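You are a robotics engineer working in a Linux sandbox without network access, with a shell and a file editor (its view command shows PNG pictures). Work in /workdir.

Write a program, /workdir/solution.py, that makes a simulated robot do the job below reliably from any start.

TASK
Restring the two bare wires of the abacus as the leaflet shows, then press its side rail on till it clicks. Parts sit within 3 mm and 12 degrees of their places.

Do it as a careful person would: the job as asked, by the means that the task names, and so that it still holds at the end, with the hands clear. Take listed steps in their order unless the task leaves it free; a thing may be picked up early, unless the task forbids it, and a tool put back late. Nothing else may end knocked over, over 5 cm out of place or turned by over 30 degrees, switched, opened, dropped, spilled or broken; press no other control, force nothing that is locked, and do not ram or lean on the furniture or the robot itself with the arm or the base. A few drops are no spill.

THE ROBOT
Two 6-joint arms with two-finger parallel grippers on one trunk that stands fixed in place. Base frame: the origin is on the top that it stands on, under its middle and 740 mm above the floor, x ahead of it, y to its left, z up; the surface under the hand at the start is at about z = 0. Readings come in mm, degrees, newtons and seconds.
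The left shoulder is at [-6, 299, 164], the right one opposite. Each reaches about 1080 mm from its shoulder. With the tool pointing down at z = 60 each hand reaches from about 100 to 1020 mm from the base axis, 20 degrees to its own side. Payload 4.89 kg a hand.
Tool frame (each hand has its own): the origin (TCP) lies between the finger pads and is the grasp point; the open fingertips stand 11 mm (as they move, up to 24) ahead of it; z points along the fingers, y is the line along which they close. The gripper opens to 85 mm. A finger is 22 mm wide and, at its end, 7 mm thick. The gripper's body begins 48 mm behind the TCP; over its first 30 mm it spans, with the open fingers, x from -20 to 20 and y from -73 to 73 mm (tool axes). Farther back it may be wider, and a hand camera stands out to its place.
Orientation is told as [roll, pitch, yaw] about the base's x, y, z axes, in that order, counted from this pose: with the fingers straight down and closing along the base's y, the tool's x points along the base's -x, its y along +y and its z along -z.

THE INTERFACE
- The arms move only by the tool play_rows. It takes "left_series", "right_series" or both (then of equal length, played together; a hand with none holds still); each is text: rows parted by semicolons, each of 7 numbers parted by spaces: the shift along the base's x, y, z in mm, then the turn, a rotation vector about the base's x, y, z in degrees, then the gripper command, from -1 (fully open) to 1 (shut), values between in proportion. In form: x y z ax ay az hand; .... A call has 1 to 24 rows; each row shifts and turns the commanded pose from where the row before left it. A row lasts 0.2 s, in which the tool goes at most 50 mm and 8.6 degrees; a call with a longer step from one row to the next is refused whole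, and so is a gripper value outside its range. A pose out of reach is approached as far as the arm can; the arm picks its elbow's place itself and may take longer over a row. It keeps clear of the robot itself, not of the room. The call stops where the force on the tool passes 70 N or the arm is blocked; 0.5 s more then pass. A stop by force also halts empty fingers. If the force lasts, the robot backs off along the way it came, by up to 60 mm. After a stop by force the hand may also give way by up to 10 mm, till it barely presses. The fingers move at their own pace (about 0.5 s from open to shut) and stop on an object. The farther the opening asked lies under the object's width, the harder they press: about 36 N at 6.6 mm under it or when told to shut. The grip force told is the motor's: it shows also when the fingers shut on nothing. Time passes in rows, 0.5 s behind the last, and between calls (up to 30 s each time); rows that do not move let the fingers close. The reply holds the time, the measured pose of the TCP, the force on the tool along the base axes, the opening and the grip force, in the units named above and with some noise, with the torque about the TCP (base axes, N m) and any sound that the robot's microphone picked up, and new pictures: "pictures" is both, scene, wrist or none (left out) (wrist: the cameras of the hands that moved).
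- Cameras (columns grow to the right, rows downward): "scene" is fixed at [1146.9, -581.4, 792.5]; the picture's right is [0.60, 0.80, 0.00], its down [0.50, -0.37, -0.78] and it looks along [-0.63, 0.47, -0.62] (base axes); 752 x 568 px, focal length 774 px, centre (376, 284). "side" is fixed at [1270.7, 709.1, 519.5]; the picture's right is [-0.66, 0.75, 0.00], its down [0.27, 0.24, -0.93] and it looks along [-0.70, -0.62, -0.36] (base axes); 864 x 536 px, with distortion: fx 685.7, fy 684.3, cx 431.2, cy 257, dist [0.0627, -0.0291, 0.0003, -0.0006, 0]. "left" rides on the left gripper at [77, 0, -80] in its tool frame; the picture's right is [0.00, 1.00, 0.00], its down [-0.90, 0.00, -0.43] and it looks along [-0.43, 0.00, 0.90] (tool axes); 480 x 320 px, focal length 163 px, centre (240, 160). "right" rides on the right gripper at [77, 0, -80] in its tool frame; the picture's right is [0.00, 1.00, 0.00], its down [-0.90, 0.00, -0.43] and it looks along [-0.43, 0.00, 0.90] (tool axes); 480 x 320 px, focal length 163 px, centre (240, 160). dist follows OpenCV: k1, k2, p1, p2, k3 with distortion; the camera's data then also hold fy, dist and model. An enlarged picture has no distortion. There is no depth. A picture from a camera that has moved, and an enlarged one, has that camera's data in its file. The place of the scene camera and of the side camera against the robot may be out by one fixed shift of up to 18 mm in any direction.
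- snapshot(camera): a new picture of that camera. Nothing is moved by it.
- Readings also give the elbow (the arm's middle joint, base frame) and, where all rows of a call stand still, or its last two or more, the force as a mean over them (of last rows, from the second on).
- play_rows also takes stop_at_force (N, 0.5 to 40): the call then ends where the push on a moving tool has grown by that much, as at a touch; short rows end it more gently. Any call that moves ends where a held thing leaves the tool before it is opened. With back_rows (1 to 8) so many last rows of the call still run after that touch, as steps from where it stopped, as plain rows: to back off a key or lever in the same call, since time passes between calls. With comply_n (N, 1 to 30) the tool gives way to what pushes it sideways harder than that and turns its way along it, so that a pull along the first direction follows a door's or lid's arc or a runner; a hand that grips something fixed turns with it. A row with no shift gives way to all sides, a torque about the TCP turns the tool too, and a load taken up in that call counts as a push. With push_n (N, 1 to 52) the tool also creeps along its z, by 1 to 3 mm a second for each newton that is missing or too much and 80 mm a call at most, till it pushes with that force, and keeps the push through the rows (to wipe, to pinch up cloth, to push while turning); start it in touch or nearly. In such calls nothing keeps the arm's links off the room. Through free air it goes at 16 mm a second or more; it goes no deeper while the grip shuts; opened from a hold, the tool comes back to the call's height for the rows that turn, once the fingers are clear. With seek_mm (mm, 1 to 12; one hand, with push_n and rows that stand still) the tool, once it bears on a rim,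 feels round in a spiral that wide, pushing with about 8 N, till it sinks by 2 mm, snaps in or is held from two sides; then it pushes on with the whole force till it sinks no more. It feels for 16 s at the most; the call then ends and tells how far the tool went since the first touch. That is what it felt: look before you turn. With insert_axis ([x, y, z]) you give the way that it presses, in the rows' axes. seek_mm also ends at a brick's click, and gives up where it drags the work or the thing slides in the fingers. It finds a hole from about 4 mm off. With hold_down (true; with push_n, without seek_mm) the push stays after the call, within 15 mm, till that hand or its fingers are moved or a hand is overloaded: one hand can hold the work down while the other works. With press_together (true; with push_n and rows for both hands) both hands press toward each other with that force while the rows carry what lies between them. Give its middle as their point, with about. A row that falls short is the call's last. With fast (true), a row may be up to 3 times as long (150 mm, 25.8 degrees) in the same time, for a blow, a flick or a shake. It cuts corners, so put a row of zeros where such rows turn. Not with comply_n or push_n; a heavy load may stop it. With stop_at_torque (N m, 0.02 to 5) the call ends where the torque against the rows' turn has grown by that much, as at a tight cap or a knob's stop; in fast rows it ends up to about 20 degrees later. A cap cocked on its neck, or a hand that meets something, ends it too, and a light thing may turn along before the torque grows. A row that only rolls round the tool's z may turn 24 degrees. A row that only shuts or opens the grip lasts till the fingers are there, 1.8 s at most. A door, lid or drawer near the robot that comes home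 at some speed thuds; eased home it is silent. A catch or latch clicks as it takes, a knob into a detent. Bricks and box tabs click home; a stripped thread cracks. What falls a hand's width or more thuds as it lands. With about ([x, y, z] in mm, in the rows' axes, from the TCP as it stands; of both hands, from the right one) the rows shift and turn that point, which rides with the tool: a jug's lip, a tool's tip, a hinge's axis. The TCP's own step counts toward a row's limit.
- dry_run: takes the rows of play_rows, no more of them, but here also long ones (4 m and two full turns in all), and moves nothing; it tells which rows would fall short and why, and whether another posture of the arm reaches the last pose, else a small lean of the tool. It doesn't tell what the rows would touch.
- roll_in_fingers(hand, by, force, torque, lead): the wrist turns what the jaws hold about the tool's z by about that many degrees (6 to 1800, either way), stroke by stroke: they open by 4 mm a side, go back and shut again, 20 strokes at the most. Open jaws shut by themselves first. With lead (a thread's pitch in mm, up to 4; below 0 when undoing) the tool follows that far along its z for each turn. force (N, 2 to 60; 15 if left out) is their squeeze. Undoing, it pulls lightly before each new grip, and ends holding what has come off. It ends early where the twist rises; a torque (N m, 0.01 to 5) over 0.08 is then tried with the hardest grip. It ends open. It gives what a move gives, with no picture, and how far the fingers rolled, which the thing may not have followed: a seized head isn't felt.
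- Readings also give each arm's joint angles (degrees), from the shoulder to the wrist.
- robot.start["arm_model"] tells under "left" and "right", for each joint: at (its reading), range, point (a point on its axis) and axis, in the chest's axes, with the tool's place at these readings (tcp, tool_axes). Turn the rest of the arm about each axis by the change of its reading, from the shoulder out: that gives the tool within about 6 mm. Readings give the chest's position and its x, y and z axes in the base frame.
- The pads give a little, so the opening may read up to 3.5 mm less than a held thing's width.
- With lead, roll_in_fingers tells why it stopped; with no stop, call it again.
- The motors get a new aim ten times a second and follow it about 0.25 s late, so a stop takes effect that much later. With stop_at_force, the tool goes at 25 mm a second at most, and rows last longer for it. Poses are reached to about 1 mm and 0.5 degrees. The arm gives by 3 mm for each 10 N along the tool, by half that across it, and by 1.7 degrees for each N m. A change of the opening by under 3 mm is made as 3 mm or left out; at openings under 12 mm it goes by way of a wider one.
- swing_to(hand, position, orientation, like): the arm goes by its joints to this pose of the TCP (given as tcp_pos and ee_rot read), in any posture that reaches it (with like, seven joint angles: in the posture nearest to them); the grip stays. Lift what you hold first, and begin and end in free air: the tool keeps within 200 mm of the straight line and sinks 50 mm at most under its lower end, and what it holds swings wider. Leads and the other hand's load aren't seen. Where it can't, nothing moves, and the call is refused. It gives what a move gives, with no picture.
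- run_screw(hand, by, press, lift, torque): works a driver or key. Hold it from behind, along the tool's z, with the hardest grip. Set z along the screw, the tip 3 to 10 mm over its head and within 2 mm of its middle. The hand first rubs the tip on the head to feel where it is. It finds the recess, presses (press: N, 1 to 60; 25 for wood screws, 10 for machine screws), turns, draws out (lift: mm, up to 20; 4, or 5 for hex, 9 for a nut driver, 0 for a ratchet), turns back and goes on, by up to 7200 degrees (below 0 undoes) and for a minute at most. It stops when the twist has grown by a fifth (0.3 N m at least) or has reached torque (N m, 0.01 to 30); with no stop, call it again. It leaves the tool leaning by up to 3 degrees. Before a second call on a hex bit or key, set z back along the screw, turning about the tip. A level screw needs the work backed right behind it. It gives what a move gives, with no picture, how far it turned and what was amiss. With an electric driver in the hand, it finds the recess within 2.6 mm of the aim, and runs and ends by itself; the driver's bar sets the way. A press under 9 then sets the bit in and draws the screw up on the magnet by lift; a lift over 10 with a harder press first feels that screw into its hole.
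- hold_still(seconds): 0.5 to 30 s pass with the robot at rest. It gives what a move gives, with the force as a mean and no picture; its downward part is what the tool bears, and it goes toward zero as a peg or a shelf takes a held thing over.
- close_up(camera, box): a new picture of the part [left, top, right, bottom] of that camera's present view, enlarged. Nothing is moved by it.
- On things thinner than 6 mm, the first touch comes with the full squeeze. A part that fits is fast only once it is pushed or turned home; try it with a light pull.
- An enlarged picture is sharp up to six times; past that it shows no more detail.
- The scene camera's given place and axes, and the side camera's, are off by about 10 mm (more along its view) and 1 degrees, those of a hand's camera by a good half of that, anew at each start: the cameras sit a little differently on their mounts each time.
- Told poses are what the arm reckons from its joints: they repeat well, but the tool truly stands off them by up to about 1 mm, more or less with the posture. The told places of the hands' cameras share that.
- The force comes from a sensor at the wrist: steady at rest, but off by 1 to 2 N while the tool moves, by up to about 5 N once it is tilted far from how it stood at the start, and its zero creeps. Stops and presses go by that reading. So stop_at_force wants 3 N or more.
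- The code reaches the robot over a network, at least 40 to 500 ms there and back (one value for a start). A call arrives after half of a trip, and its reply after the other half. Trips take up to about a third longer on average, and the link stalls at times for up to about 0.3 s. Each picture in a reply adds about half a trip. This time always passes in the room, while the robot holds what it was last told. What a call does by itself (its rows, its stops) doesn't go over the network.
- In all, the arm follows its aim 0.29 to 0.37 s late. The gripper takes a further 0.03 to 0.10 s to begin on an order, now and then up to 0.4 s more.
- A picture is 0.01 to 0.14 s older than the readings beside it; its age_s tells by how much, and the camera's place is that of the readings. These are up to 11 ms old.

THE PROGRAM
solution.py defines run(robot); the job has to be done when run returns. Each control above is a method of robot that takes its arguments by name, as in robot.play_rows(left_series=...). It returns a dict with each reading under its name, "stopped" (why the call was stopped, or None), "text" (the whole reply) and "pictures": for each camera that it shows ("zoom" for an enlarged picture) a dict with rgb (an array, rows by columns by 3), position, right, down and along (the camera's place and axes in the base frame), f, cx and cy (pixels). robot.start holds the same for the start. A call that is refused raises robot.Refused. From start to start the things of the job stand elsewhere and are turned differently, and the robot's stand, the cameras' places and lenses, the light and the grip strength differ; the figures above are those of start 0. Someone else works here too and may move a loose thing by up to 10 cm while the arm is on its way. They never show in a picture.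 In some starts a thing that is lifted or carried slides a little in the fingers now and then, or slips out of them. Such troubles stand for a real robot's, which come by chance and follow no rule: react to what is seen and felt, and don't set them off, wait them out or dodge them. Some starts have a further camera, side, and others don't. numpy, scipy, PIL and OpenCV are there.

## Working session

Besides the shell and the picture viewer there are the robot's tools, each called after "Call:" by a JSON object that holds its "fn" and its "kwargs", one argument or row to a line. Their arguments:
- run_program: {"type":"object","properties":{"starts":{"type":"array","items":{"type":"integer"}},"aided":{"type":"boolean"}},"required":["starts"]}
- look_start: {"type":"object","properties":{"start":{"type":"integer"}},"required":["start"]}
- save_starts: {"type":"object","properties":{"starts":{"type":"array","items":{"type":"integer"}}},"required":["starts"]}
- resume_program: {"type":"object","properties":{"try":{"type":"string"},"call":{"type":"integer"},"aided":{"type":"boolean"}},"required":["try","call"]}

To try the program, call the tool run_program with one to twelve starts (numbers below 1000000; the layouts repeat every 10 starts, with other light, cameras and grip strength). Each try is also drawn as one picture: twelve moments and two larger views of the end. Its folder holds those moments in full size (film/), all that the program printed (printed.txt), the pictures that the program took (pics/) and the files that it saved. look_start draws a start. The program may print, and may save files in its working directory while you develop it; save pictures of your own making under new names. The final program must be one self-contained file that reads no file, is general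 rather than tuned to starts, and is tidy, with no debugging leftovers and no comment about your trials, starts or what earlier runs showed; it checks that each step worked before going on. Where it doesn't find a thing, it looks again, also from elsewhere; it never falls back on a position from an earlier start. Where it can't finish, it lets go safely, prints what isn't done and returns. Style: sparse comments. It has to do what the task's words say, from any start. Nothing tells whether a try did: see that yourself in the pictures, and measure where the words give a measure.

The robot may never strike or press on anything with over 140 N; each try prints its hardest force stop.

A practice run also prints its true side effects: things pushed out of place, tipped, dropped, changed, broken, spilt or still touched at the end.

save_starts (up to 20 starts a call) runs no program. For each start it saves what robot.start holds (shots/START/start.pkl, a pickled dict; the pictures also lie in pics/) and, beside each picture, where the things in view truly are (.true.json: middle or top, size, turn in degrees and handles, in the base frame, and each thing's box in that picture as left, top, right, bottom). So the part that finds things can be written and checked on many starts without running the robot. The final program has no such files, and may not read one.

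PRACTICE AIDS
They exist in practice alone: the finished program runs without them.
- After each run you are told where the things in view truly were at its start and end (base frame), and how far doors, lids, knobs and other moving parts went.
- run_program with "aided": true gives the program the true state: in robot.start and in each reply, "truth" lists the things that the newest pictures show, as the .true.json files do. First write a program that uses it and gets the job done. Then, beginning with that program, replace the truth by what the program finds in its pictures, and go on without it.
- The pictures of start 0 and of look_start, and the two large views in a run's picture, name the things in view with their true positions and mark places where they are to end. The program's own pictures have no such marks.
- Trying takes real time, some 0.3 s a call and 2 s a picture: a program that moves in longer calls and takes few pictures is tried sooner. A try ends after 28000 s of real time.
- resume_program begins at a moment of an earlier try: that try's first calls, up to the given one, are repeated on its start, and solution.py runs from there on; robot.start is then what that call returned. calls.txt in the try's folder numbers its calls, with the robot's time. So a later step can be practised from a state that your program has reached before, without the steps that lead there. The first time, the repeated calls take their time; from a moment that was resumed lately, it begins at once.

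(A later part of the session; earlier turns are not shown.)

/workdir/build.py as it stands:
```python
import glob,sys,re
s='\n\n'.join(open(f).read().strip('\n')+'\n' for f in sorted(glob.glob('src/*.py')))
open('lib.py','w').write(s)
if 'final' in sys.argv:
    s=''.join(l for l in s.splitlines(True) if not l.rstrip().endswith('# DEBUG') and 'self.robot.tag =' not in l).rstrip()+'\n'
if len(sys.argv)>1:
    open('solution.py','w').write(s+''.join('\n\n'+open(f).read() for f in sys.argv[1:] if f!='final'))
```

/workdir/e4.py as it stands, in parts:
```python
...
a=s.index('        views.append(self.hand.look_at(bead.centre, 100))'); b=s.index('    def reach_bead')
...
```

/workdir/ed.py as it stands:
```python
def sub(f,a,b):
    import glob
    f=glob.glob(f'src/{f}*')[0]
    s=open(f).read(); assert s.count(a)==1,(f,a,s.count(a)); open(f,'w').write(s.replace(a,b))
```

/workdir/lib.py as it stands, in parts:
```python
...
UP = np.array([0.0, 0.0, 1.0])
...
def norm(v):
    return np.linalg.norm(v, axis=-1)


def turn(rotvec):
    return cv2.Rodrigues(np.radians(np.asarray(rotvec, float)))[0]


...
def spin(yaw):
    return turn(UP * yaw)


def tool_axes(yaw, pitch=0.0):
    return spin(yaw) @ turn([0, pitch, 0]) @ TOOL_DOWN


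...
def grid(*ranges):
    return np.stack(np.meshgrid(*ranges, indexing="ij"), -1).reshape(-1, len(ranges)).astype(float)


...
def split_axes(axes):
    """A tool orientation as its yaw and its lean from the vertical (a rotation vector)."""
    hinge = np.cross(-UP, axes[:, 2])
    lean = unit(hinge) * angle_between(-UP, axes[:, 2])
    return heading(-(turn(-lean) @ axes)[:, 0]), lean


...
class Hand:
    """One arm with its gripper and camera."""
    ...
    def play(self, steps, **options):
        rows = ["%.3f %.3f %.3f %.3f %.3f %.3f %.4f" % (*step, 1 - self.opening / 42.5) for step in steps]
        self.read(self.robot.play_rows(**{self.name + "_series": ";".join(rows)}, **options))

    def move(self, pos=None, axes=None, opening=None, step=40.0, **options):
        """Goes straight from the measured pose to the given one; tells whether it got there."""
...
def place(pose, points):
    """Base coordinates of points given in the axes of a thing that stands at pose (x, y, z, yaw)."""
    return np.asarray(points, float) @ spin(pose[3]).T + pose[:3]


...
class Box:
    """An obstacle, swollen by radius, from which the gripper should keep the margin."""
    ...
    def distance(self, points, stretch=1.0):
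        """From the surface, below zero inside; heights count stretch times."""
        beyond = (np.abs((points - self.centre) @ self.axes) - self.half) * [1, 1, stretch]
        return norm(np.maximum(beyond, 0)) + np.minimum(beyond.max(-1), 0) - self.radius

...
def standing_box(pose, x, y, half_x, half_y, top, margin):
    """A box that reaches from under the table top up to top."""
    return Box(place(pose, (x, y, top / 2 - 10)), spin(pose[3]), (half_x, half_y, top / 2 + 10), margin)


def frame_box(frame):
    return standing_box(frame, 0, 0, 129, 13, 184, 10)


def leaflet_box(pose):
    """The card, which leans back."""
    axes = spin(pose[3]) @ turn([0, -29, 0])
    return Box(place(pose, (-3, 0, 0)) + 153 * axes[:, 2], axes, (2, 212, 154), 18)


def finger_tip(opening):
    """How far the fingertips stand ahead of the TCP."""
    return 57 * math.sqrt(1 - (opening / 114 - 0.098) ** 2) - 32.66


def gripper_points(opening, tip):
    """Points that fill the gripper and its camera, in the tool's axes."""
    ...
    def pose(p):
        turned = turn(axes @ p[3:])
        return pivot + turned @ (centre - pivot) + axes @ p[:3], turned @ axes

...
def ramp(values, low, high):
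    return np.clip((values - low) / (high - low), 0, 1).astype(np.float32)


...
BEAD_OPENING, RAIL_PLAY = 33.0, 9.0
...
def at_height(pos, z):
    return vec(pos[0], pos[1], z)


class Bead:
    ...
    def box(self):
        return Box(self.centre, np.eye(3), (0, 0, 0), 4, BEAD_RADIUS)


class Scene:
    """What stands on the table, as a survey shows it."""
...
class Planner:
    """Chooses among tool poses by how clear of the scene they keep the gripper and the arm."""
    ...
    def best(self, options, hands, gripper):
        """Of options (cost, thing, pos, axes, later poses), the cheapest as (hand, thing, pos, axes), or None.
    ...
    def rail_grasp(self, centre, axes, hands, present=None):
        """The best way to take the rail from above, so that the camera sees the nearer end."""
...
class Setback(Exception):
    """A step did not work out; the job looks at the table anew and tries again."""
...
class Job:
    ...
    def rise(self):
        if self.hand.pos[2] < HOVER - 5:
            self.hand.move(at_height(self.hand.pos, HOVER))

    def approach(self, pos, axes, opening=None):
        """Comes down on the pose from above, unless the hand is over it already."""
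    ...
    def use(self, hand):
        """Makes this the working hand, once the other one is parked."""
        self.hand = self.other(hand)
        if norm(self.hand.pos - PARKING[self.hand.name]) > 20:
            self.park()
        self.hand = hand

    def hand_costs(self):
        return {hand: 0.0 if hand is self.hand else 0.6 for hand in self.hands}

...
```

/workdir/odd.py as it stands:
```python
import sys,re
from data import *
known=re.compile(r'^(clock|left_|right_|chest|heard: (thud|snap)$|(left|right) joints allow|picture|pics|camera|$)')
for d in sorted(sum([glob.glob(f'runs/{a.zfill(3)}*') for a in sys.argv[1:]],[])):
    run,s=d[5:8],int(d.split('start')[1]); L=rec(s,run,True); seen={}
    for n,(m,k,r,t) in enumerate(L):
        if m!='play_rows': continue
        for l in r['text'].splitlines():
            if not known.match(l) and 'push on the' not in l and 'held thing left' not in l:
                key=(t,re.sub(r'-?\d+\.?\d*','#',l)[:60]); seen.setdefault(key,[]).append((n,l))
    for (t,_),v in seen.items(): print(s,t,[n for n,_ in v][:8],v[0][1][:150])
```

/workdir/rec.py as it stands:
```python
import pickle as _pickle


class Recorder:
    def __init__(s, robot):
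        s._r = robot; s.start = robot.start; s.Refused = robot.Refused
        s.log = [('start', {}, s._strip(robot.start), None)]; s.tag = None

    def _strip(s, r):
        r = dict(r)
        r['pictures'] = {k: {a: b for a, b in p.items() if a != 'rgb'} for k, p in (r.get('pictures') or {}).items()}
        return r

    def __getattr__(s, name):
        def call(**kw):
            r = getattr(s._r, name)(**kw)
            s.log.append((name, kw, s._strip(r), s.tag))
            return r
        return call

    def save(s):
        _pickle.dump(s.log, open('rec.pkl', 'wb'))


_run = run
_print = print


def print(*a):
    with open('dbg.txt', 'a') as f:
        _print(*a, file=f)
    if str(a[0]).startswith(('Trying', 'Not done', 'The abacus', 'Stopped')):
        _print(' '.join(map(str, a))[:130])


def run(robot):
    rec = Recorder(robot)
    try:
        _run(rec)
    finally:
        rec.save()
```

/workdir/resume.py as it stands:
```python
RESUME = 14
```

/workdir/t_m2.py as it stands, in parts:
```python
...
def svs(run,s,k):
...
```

View /workdir/v/a.png

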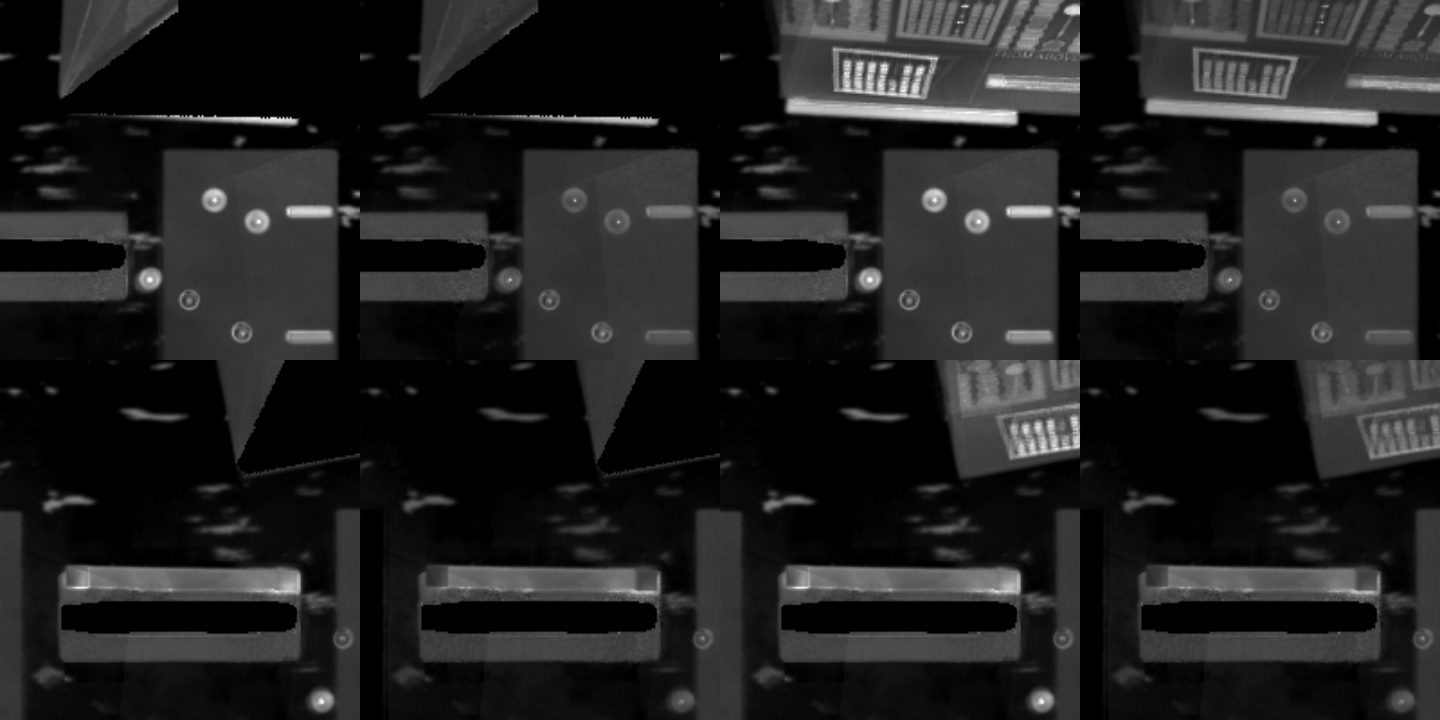

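```bash
cd /workdir && cat > e5.py <<'E'
from ed import sub
sub('36','''def leaflet_box(pose):
    """The card, which leans back."""
    axes = spin(pose[3]) @ turn([0, -29, 0])
    return Box(place(pose, (-3, 0, 0)) + 153 * axes[:, 2], axes, (2, 212, 154), 18)''','''def leaflet_box(pose, foot=0):
    """The card, which leans back, without so much of its foot."""
    axes = spin(pose[3]) @ turn([0, -29, 0])
    return Box(place(pose, (-3, 0, 0)) + (153 + foot / 2) * axes[:, 2], axes, (2, 212, 154 - foot / 2), 18)''')
sub('40','''    paper = ramp(warm, 0.08, 0.28) * ramp(bright''','''    paper = ramp(warm, 0.08, 0.28) * ramp(warm, 1.0, 0.7) * ramp(bright''')
sub('50','''        screens = [frame_box(self.frame), leaflet_box(leaflet)]''','''        screens = [frame_box(self.frame), leaflet_box(leaflet, 25)]''')
sub('50','''        self.tall = screens + [prop] + [standing_box(np.zeros(4), 450, y, 400, 200, 300, 50) for y in ends]''','''        beyond = [standing_box(np.zeros(4), 450, y, 400, 200, 300, 50) for y in ends]
        self.tall = [screens[0], leaflet_box(leaflet), prop] + beyond''')
sub('50','''    def vantage(''','''    def rail_drag(self, centre, length, hands):
        """The shift that draws an end of a hemmed-in rail into the open, and the best way to set the shut fingers on it."""
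        scene, options = self.scene, []
        way = max((side * np.cross(UP, length) for side in (-1, 1)),
                  key=lambda way: min(box.distance(centre + 40 * way) for box in scene.tall))
        for end, yaw, lean, inward in grid((-1, 1), range(-150, 151, 30), (0, 15, 25, 35), (0, 7)):
            axes = turn(lean * np.cross(UP, way)) @ tool_axes(yaw)
            spot = at_height(centre + 100 * end * length - inward * way, 35)
            pos = spot - finger_tip(0) * axes[:, 2]
            steps = sum(box.distance(at_height(spot + DRAG * way, 0)) < 10 for box in scene.low)
            cost = lean / 15 + abs(yaw) / 100 + 3 * steps + 2 * ((lean > 0) != (inward > 0))
            options.append((cost, scene.rail_box, pos, axes, [(pos + DRAG * way, axes)]))
        return DRAG * way, self.best(options, hands, gripper_points(0, finger_tip(0)))

    def vantage(''')
sub('50','''BEAD_OPENING, RAIL_PLAY = 33.0, 9.0''','''BEAD_OPENING, RAIL_PLAY, DRAG = 33.0, 9.0, 80.0''')
sub('60','''    def pick_rail(self):''','''    def plan_rail_grasp(self, centre, axes, hands, present=None):
        """A way to take the rail; where there is none, the rail is drawn into the open for the next try."""
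        choice = self.planner.rail_grasp(centre, axes, hands, present)
        if choice:
            return choice
        shift, choice = self.planner.rail_drag(centre, axes[:, 0], self.hand_costs())
        if choice and not self.rail_on_frame:
            hand, _, pos, tool = choice
            self.use(hand)
            self.robot.tag = "drag"
            self.approach(pos + 18 * UP, tool, 0)
            hand.move(pos - 24 * UP, step=1.5, stop_at_force=3)
            print("  drag", hand.name, round(split_axes(tool)[0]), split_axes(tool)[1].round(), shift.round(), (hand.pos - pos).round(1), hand.force)  # DEBUG
            if hand.stopped:
                hand.play([(*shift / 24, 0, 0, 0)] * 24, push_n=5)
                print("  dragged", (hand.pos - pos).round(1), hand.force, hand.stopped)  # DEBUG
            self.rise()
        raise Setback("the fingers had no room round the rail")

    def pick_rail(self):''')
sub('60','''            choice = self.planner.rail_grasp(centre, axes, self.hand_costs())
            if choice is None:
                raise Setback("the rail is out of reach")
''','''            choice = self.plan_rail_grasp(centre, axes, self.hand_costs())
''')
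sub('60','''        choice = self.planner.rail_grasp(centre, axes, {hand: 0}, hand.axes)
        if choice is None:
            raise Setback("the rail is out of reach")
        pos, tool = choice[2:]
''','''        pos, tool = self.plan_rail_grasp(centre, axes, {hand: 0}, hand.axes)[2:]
''')
E
cp lib.py v/lib_old.py; python3 e5.py && python3 build.py && cat > t_m3.py <<'E'
from t_m2 import *
import importlib.util,sys
sp=importlib.util.spec_from_file_location('old','v/lib_old.py'); old=importlib.util.module_from_spec(sp); sp.loader.exec_module(old)
from multiprocessing import Pool
def one(a):
    L,V,fr=svs(*a); A=old.Scene(V,fr,None); S=Scene(V,fr,None)
    d=[norm((x.centre-y.centre)[:2]).round() for x,y in zip(A.tall[1:2]+A.low[1:],S.tall[1:2]+S.low[1:])]
    f=lambda S:sorted((b.colour[0],*b.centre[:2].astype(int).tolist()) for b in S.beads if b.doubt<16)
    out=f'{a} moved {np.array(d)} rail {A.rail[[0,1,3]].round()} {A.rail_score:.2f} -> {S.rail[[0,1,3]].round()} {S.rail_score:.2f} beads {len(f(S))} lost {set(f(A))-set(f(S))} new {set(f(S))-set(f(A))}'
    if a[0]=='024':
        class R: start=L[0][2]
        H=[Hand(R,n) for n in('left','right')]; P=Planner(S,H); c=at_height(S.rail,20)
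        sh,ch=P.rail_drag(c,spin(S.rail[3])[:,0],{h:0 for h in H})
        out+=f'\n   grasp {P.rail_grasp(c,spin(S.rail[3]),{h:0 for h in H}) is not None} drag {sh.round()} {ch and (ch[0].name,ch[2].round(),split_axes(ch[3]))}'
    return out
if __name__=='__main__':
    with Pool(2) as p:
        for r in p.imap(one,[('024',110,1),('024',117,1)]+[('023',s,0) for s in range(100,110)]+[('022',s,0) for s in range(90,100,3)]): print(r,flush=True)
E
time python3 t_m3.py
```

```text
('024', 110, 1) moved [12.  0.  0.  0.  0.] rail [ 576. -206.  -39.] 0.28 -> [336. 276.  85.] 0.56 beads 15 lost set() new {('l', 658, -266), ('l', 602, -228), ('l', 558, -196), ('l', 494, -136)}
   grasp False drag [80. -7. -0.] ('left', array([355., 375.,  57.]), (2.232038848412557e-16, array([ 2.09, 24.91, -0.  ])))
('024', 117, 1) moved [0. 0. 0. 0. 0.] rail [ 466. -112.  -92.] 0.56 -> [ 466. -112.  -92.] 0.56 beads 16 lost set() new set()
   grasp False drag [-80.   3.  -0.] ('right', array([ 460., -212.,   57.]), (-6.420004523995015e-18, array([ -0.79, -24.99,   0.  ])))
('023', 100, 0) moved [0. 0. 0. 0. 0.] rail [526. 422.  -1.] 0.83 -> [526. 422.  -1.] 0.83 beads 14 lost set() new set()
('023', 101, 0) moved [0. 0. 0. 0. 0.] rail [506. 492. -52.] 0.90 -> [506. 492. -52.] 0.90 beads 15 lost set() new set()
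('023', 102, 0) moved [0. 0. 0. 0. 0.] rail [524. 220.   0.] 0.82 -> [524. 220.   0.] 0.82 beads 15 lost set() new set()
('023', 103, 0) moved [0. 0. 0. 0. 0.] rail [542. 304. -17.] 0.98 -> [542. 304. -17.] 0.98 beads 15 lost set() new set()
('023', 104, 0) moved [0. 0. 0. 0. 0.] rail [620. 298. -43.] 0.89 -> [620. 298. -43.] 0.89 beads 15 lost set() new set()
('023', 105, 0) moved [0. 0. 0. 0. 0.] rail [424. 380.  85.] 0.89 -> [424. 380.  85.] 0.89 beads 14 lost set() new set()
('023', 106, 0) moved [0. 0. 0. 0. 0.] rail [578. 316. -89.] 0.82 -> [578. 316. -89.] 0.82 beads 15 lost set() new set()
('023', 107, 0) moved [4. 0. 0. 0. 0.] rail [524. 236.  16.] 0.78 -> [524. 236.  16.] 0.78 beads 15 lost set() new set()
('023', 108, 0) moved [0. 0. 0. 0. 0.] rail [584. 538.   3.] 0.95 -> [584. 538.   3.] 0.95 beads 14 lost set() new set()
('023', 109, 0) moved [0. 0. 0. 0. 0.] rail [508. 318.  71.] 0.85 -> [508. 318.  71.] 0.85 beads 15 lost set() new set()
('022', 90, 0) moved [0. 0. 0. 0. 0.] rail [526. 422.  -1.] 0.84 -> [526. 422.  -1.] 0.84 beads 15 lost set() new set()
('022', 93, 0) moved [0. 0. 0. 0. 0.] rail [542. 302. -17.] 0.98 -> [542. 302. -17.] 0.98 beads 14 lost set() new set()
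('022', 96, 0) moved [2. 0. 0. 0. 0.] rail [578. 316. -89.] 0.82 -> [578. 316. -89.] 0.82 beads 15 lost set() new set()
('022', 99, 0) moved [0. 0. 0. 0. 0.] rail [510. 318.  71.] 0.85 -> [510. 318.  71.] 0.85 beads 15 lost set() new set()
real	4m41.032s
user	9m10.324s
sys	0m3.764s
```

```bash
cd /workdir && python3 build.py rec.py resume.py; sed -n '58,60p' runs/024_start117/calls.txt | cut -c1-150; sed -n '59,61p' runs/024_start110/calls.txt | cut -c1-150
```

```text
58 105.4 s close_up
59 105.7 s close_up
60 107.4 s play_rows
59 96.2 s close_up
60 96.4 s close_up
61 98.0 s play_rows
```

Call:
{"fn": "resume_program", "kwargs": {
  "try": "024_start117",
  "call": 57
}}

```text
start 117: the program ran to its end; ended at 675 s after 306 calls; force stops 1, the hardest at 70 N; side effects: none; picture: runs/025_start117/film.png
truly, at the start (base frame, mm): light abacus bead middle [493.0, -336.0, 16.0], turned 90.0 degrees; light abacus bead middle [559.0, -338.0, 16.0], turned 90.0 degrees; light abacus bead middle [510.0, 126.0, 16.0], turned 10.0 degrees; light abacus bead middle [412.0, -420.0, 16.0], turned 81.0 degrees; dark abacus bead middle [494.0, -451.0, 16.0], turned 90.0 degrees; dark abacus bead middle [530.0, 62.0, 16.0], turned 55.0 degrees; light abacus bead middle [557.0, -394.0, 16.0], turned 90.0 degrees; light abacus bead middle [433.0, -365.0, 16.0], turned 7.0 degrees; light abacus bead middle [601.0, 38.0, 6.0], turned 140.0 degrees; light abacus bead middle [494.0, -394.0, 16.0], turned 90.0 degrees; light abacus bead middle [624.0, -395.0, 16.0], turned 90.0 degrees; dark abacus bead middle [610.0, 151.0, 16.0], turned -28.0 degrees; dark abacus bead middle [556.0, -453.0, 16.0], turned 90.0 degrees; light abacus bead middle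 [685.0, -96.0, 6.0], turned 180.0 degrees; abacus side rail middle [523.0, 234.0, 23.0], turned -163.0 degrees; open abacus frame middle [505.0, -120.0, 100.0], turned 90.0 degrees
truly, at the end (base frame, mm): light abacus bead middle [493.0, -336.0, 16.0], turned 90.0 degrees; light abacus bead middle [559.0, -338.0, 16.0], turned 90.0 degrees; light abacus bead middle [510.0, 126.0, 16.0], turned 10.0 degrees; light abacus bead middle [412.0, -420.0, 16.0], turned 81.0 degrees; dark abacus bead middle [494.0, -451.0, 16.0], turned 90.0 degrees; dark abacus bead middle [530.0, 62.0, 16.0], turned 55.0 degrees; light abacus bead middle [557.0, -394.0, 16.0], turned 90.0 degrees; light abacus bead middle [433.0, -365.0, 16.0], turned 7.0 degrees; light abacus bead middle [601.0, 38.0, 6.0], turned 140.0 degrees; light abacus bead middle [494.0, -394.0, 16.0], turned 90.0 degrees; light abacus bead middle [624.0, -395.0, 16.0], turned 90.0 degrees; dark abacus bead middle [610.0, 151.0, 16.0], turned -28.0 degrees; dark abacus bead middle [556.0, -453.0, 16.0], turned 90.0 degrees; light abacus bead middle [685.0, -96.0, 6.0], turned 180.0 degrees; abacus side rail middle [504.0, -117.0, 191.0], turned 90.0 degrees
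Trying again: the fingers had no room round the rail
Trying again: the fingers had no room round the rail
Trying again: the fingers had no room round the rail
Trying again: the fingers had no room round the rail
Trying again: the step does not show as done
Trying again: a part slipped out of the fingers
Not done: laying the rail on; pressing the rail home
```

Call:
{"fn": "resume_program", "kwargs": {
  "try": "024_start110",
  "call": 58
}}

```text
start 110: the program ran to its end; ended at 389 s after 173 calls; force stops 0; side effects: none; picture: runs/026_start110/film.png
truly, at the start (base frame, mm): light abacus bead middle [493.0, -136.0, 16.0], turned 90.0 degrees; light abacus bead middle [559.0, -138.0, 16.0], turned 90.0 degrees; light abacus bead middle [466.0, 360.0, 16.0], turned 53.0 degrees; light abacus bead middle [657.0, -265.0, 16.0], turned 150.0 degrees; dark abacus bead middle [494.0, -252.0, 16.0], turned 90.0 degrees; dark abacus bead middle [553.0, 284.0, 16.0], turned 90.0 degrees; light abacus bead middle [557.0, -194.0, 16.0], turned 90.0 degrees; light abacus bead middle [599.0, 10.0, 6.0], turned -5.0 degrees; light abacus bead middle [532.0, 240.0, 6.0], turned 113.0 degrees; light abacus bead middle [494.0, -194.0, 16.0], turned 90.0 degrees; light abacus bead middle [601.0, -228.0, 16.0], turned -33.0 degrees; dark abacus bead middle [590.0, 343.0, 16.0], turned 90.0 degrees; dark abacus bead middle [556.0, -253.0, 16.0], turned 90.0 degrees; light abacus bead middle [442.0, 312.0, 16.0], turned -67.0 degrees; abacus side rail middle [525.0, 419.0, 26.0], turned 180.0 degrees; open abacus frame middle [505.0, 80.0, 100.0], turned 90.0 degrees
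truly, at the end (base frame, mm): light abacus bead middle [493.0, -136.0, 16.0], turned 90.0 degrees; light abacus bead middle [559.0, -138.0, 16.0], turned 90.0 degrees; light abacus bead middle [487.0, 358.0, 16.0], turned 53.0 degrees; light abacus bead middle [657.0, -265.0, 16.0], turned 150.0 degrees; dark abacus bead middle [494.0, -252.0, 16.0], turned 90.0 degrees; dark abacus bead middle [574.0, 282.0, 16.0], turned 90.0 degrees; light abacus bead middle [557.0, -194.0, 16.0], turned 90.0 degrees; light abacus bead middle [599.0, 10.0, 6.0], turned -5.0 degrees; light abacus bead middle [532.0, 240.0, 6.0], turned 113.0 degrees; light abacus bead middle [494.0, -194.0, 16.0], turned 90.0 degrees; light abacus bead middle [601.0, -228.0, 16.0], turned -33.0 degrees; dark abacus bead middle [610.0, 341.0, 16.0], turned 90.0 degrees; dark abacus bead middle [556.0, -253.0, 16.0], turned 90.0 degrees; light abacus bead middle [463.0, 310.0, 16.0], turned -67.0 degrees; abacus side rail middle [507.0, 80.0, 182.0], turned -91.0 degrees; noodle machine crank middle [276.0, -644.0, 187.0], turned to 0.0 degrees (shut 0.0, open 360.0)
truly, parts that move: noodle machine crank turns from 0 (shut) to 360 (open) degrees: 0 at the start, 0 to 0 on the way, 0 at the end
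Trying again: the fingers had no room round the rail
Trying again: the fingers had no room round the rail
The abacus is strung and its rail is on.
```

```bash
cd /workdir; for d in 025_start117 026_start110; do echo "== $d"; cat runs/$d/dbg.txt | grep -v -E "touch|push|STEP" | sed -E 's/^survey \[[^]]*\] [0-9.]+/survey/; s/\[\(.*//' | cut -c1-130; done; python3 odd.py 025 026 | grep -v "as much as was asked" | cut -c1-220
```

```text
== 025_start117
survey [ 464.  -116.     0.   -90.6] 0.61 
  drag right -30 [ -0. -25.   0.] [-80.   1.  -0.] [0.5 0.7 0.5] [0.6 0.5 1.2]
  dragged [-8.4 -0.  -2.4] [-0.5 -0.2  2.7] stopped in row 5 (right hand): the force on the tool passed its limit at 70 N (the rea
Trying again: the fingers had no room round the rail
survey [ 434.  -118.     0.   -90.6] 0.61 
  rail [ 507.5 -122.9  169.5] [91.  -1.1 89.3] 0.4
  rail on [15.1 11.8]
  drag right 0 [ -0. -15.   0.] [-80.   1.  -0.] [  0.4   0.2 -10.4] [ 0.2 -0.4  0.9]
  dragged [-70.2   0.4 -32.3] [3.8 2.1 6.8] None
Trying again: the fingers had no room round the rail
survey [ 434.  -118.     0.   -90.6] 0.59 
  rail [ 504.2 -119.1  165.6] [ 0.3 -0.1 90.1] 0.38
  rail on [16.8 16.5]
  drag right 0 [ -0. -15.   0.] [-80.   1.  -0.] [  0.3  -0.4 -10.3] [-0.7  0.1  1. ]
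  dragged [-71.2  -0.9 -32.4] [ 4.  -0.2  5.5] None
Trying again: the fingers had no room round the rail
survey [ 424.  -120.     0.   -88.8] 0.8 
  rail [ 502.5 -118.2  170.5] [147.5   1.1  91.7] 0.39
  rail on [ 9.4 15.5]
  drag right 0 [ 0. -0.  0.] [-80.  -2.   0.] [  0.5   0.2 -20.3] [-3.1 -1.6  8.9]
  dragged [-78.5  -2.2 -20.5] [3.1 0.3 5.8] None
Trying again: the fingers had no room round the rail
survey [ 366.  -118.     0.   -84.6] 0.93 
  rail [ 503.2 -122.6  170.5] [-86.2   0.2  89.9] 0.31
  rail on [11.4 12.3]
gauge right [ 0.09 -0.19  0.08  1.01 -0.04  0.03] [ 5.0544e+02 -1.2061e+02  2.0000e-02  8.9890e+01] [0.97 0.92 0.93 1.   0.62]
  rail [ 366.6 -120.2    8.6] [179.2  -0.2 -84.5] 0.8
  plan right 95 [-0.  1.  0.] [-25.    0.   19.5]
  close 0.6666666666666666
  grip [ 0.5 -0.6  1.6] 22.0 [ 0.3 -0.5  1.8]
  grip [-0.3  1.5 -0.7] 14.9 [-1.5  0.1 -1.1]
  grip [ 0.7 -1.3  0.3] 22.0 [-2.3 -5.5 -2.1]
  wires [-0.15 -0.04 -0.   -0.06] [0.91 0.56]
  held [ 1.4   1.29 -0.5 ] [ 0.  -0.1 -0. ] 1.0 22.0
  settled [ 0.11 -0.36  0.26] [ 0.61  0.2  -0.03]
  lowered 3.2 [-0.1 -0.3  0.7]  True
  rail [ 503.7 -120.8  187.7] [-2.2  2.  89.4] 0.81
  rail on [10.   1.7]
Trying again: the step does not show as done
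survey [ 572.  -394.     0.    -0.6] 0.24 
  rail [ 503.1 -120.2  187.2] [-2.4  2.1 89.6] 0.98
  rail on [9.8 2. ]
  plan left -90 [-2. -2.  0.] [-25.    0.   19.5]
  close 1.0
  grip [-0.3 -0.1  0.6] 22.0 [ 0.7 -0.1  0.5]
Trying again: a part slipped out of the fingers
Not done: laying the rail on; pressing the rail home
== 026_start110
survey [336.  276.    0.   84.6] 0.58 
  drag left 0 [ 1. 15. -0.] [80. -8. -0.] [  0.6   0.1 -10.3] [0.6 0.5 0.3]
  dragged [ 73.7  -6.5 -22.3] [-11.2   1.9  13.2] None
Trying again: the fingers had no room round the rail
survey [356. 272.   0.  87.] 0.96 
  rail [501.3  77.8 167.3] [-88.7  -1.9  89.9] 0.37
  rail on [19.  11.4]
  drag left -150 [ 0. -0.  0.] [80. -4. -0.] [  0.3  -0.6 -20.4] [0.5 0.2 1. ]
  dragged [ 76.5  -4.9 -20.1] [-13.7  -0.3   5. ] None
Trying again: the fingers had no room round the rail
survey [390.  266.    0.  -79.2] 0.87 
  rail [506.9  77.  180.9] [-118.7   -1.8   89. ] 0.35
  rail on [5.6 6.4]
gauge left [ 0.15  0.1   0.   -0.4   1.15  0.13] [ 5.0623e+02  8.0200e+01 -4.0000e-02  8.8980e+01] [1.   0.85 0.97 1.   0.94]
  rail [390.9 268.3   9.2] [ -0.1   0.1 -78.7] 0.92
  plan left 101 [ 0.  0. -0.] [-40.    0.   19.5]
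  close 1.0
  grip [ 0.1 -0.2  0.6] 22.1 [-0.6  0.2  0.3]
  wires [-0.14  0.4  -0.   -0.01] [0.94 0.64]
  held [-0.64  0.66 -0.5 ] [-0.   -0.09  0.  ] 1.0 22.1
  settled [ 0.55 -0.07 -0.24] [ 0.01  0.1  -0.27]
  lowered 2.4 [0.  0.7 1. ]  True
  rail [506.2  79.5 184.6] [-0.1  0.2 88.6] 0.82
  rail on [3.4 2.7]
  rail [506.3  80.2 183.7] [-0.2 -0.1 88.6] 0.97
  rail on [1.7 2.2]
The abacus is strung and its rail is on.
117 drag [36, 37, 76, 77, 78, 79, 80, 119] stops so far: 1, the hardest at 70 N
117 drag [36] stopped in row 5 (right hand): the force on the tool passed its limit at 70 N (the readings are from after the stop); the commanded pose is now the me
117 survey [38, 41, 44, 47, 50, 53, 54, 57] stops so far: 1, the hardest at 70 N
117 railcheck [69, 72, 75, 112, 115, 118, 155, 158] stops so far: 1, the hardest at 70 N
117 gauge [206, 208, 210, 212, 214] stops so far: 1, the hardest at 70 N
117 rail [217, 220, 223, 224, 226, 227, 228] stops so far: 1, the hardest at 70 N
117 pass [229, 230, 231, 232, 233, 234, 235, 236] stops so far: 1, the hardest at 70 N
117 seat [246, 248, 250, 251, 252, 253, 254, 255] stops so far: 1, the hardest at 70 N
```

```bash
cd /workdir && ls && wc -l src/*
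```

```text
build.py
calls.py
data.py
devlib.py
drop_rail.py
e1.py
e2.py
e3.py
e4.py
e5.py
ed.py
flip.py
held.py
lib.py
m11.pkl
mont.py
mounts.pkl
mounts2.pkl
odd.py
pics
probe.py
probe_thread.py
rec.py
resume.py
runs
shots
slips.py
solution.py
src
start0
stats.py
sv.py
t_b2.py
t_b3.py
t_bead.py
t_c.py
t_c2.py
t_cal.py
t_col.py
t_fine.py
t_g.py
t_g2.py
t_g3.py
t_g4.py
t_g5.py
t_g6.py
t_h.py
t_leaf.py
t_m.py
t_m2.py
t_m3.py
t_map.py
t_mos.py
t_plan.py
t_r.py
t_r2.py
t_rail.py
t_rv.py
t_s.py
t_s2.py
t_s3.py
t_s4.py
t_shape.py
t_side.py
t_v.py
t_v2.py
v
  151 src/10_geom.py
   98 src/15_hand.py
   68 src/20_edges.py
   74 src/30_beads.py
   35 src/35_frame.py
   74 src/36_solids.py
  142 src/37_rail.py
  147 src/40_map.py
  197 src/50_plan.py
  531 src/60_job.py
 1517 total
```

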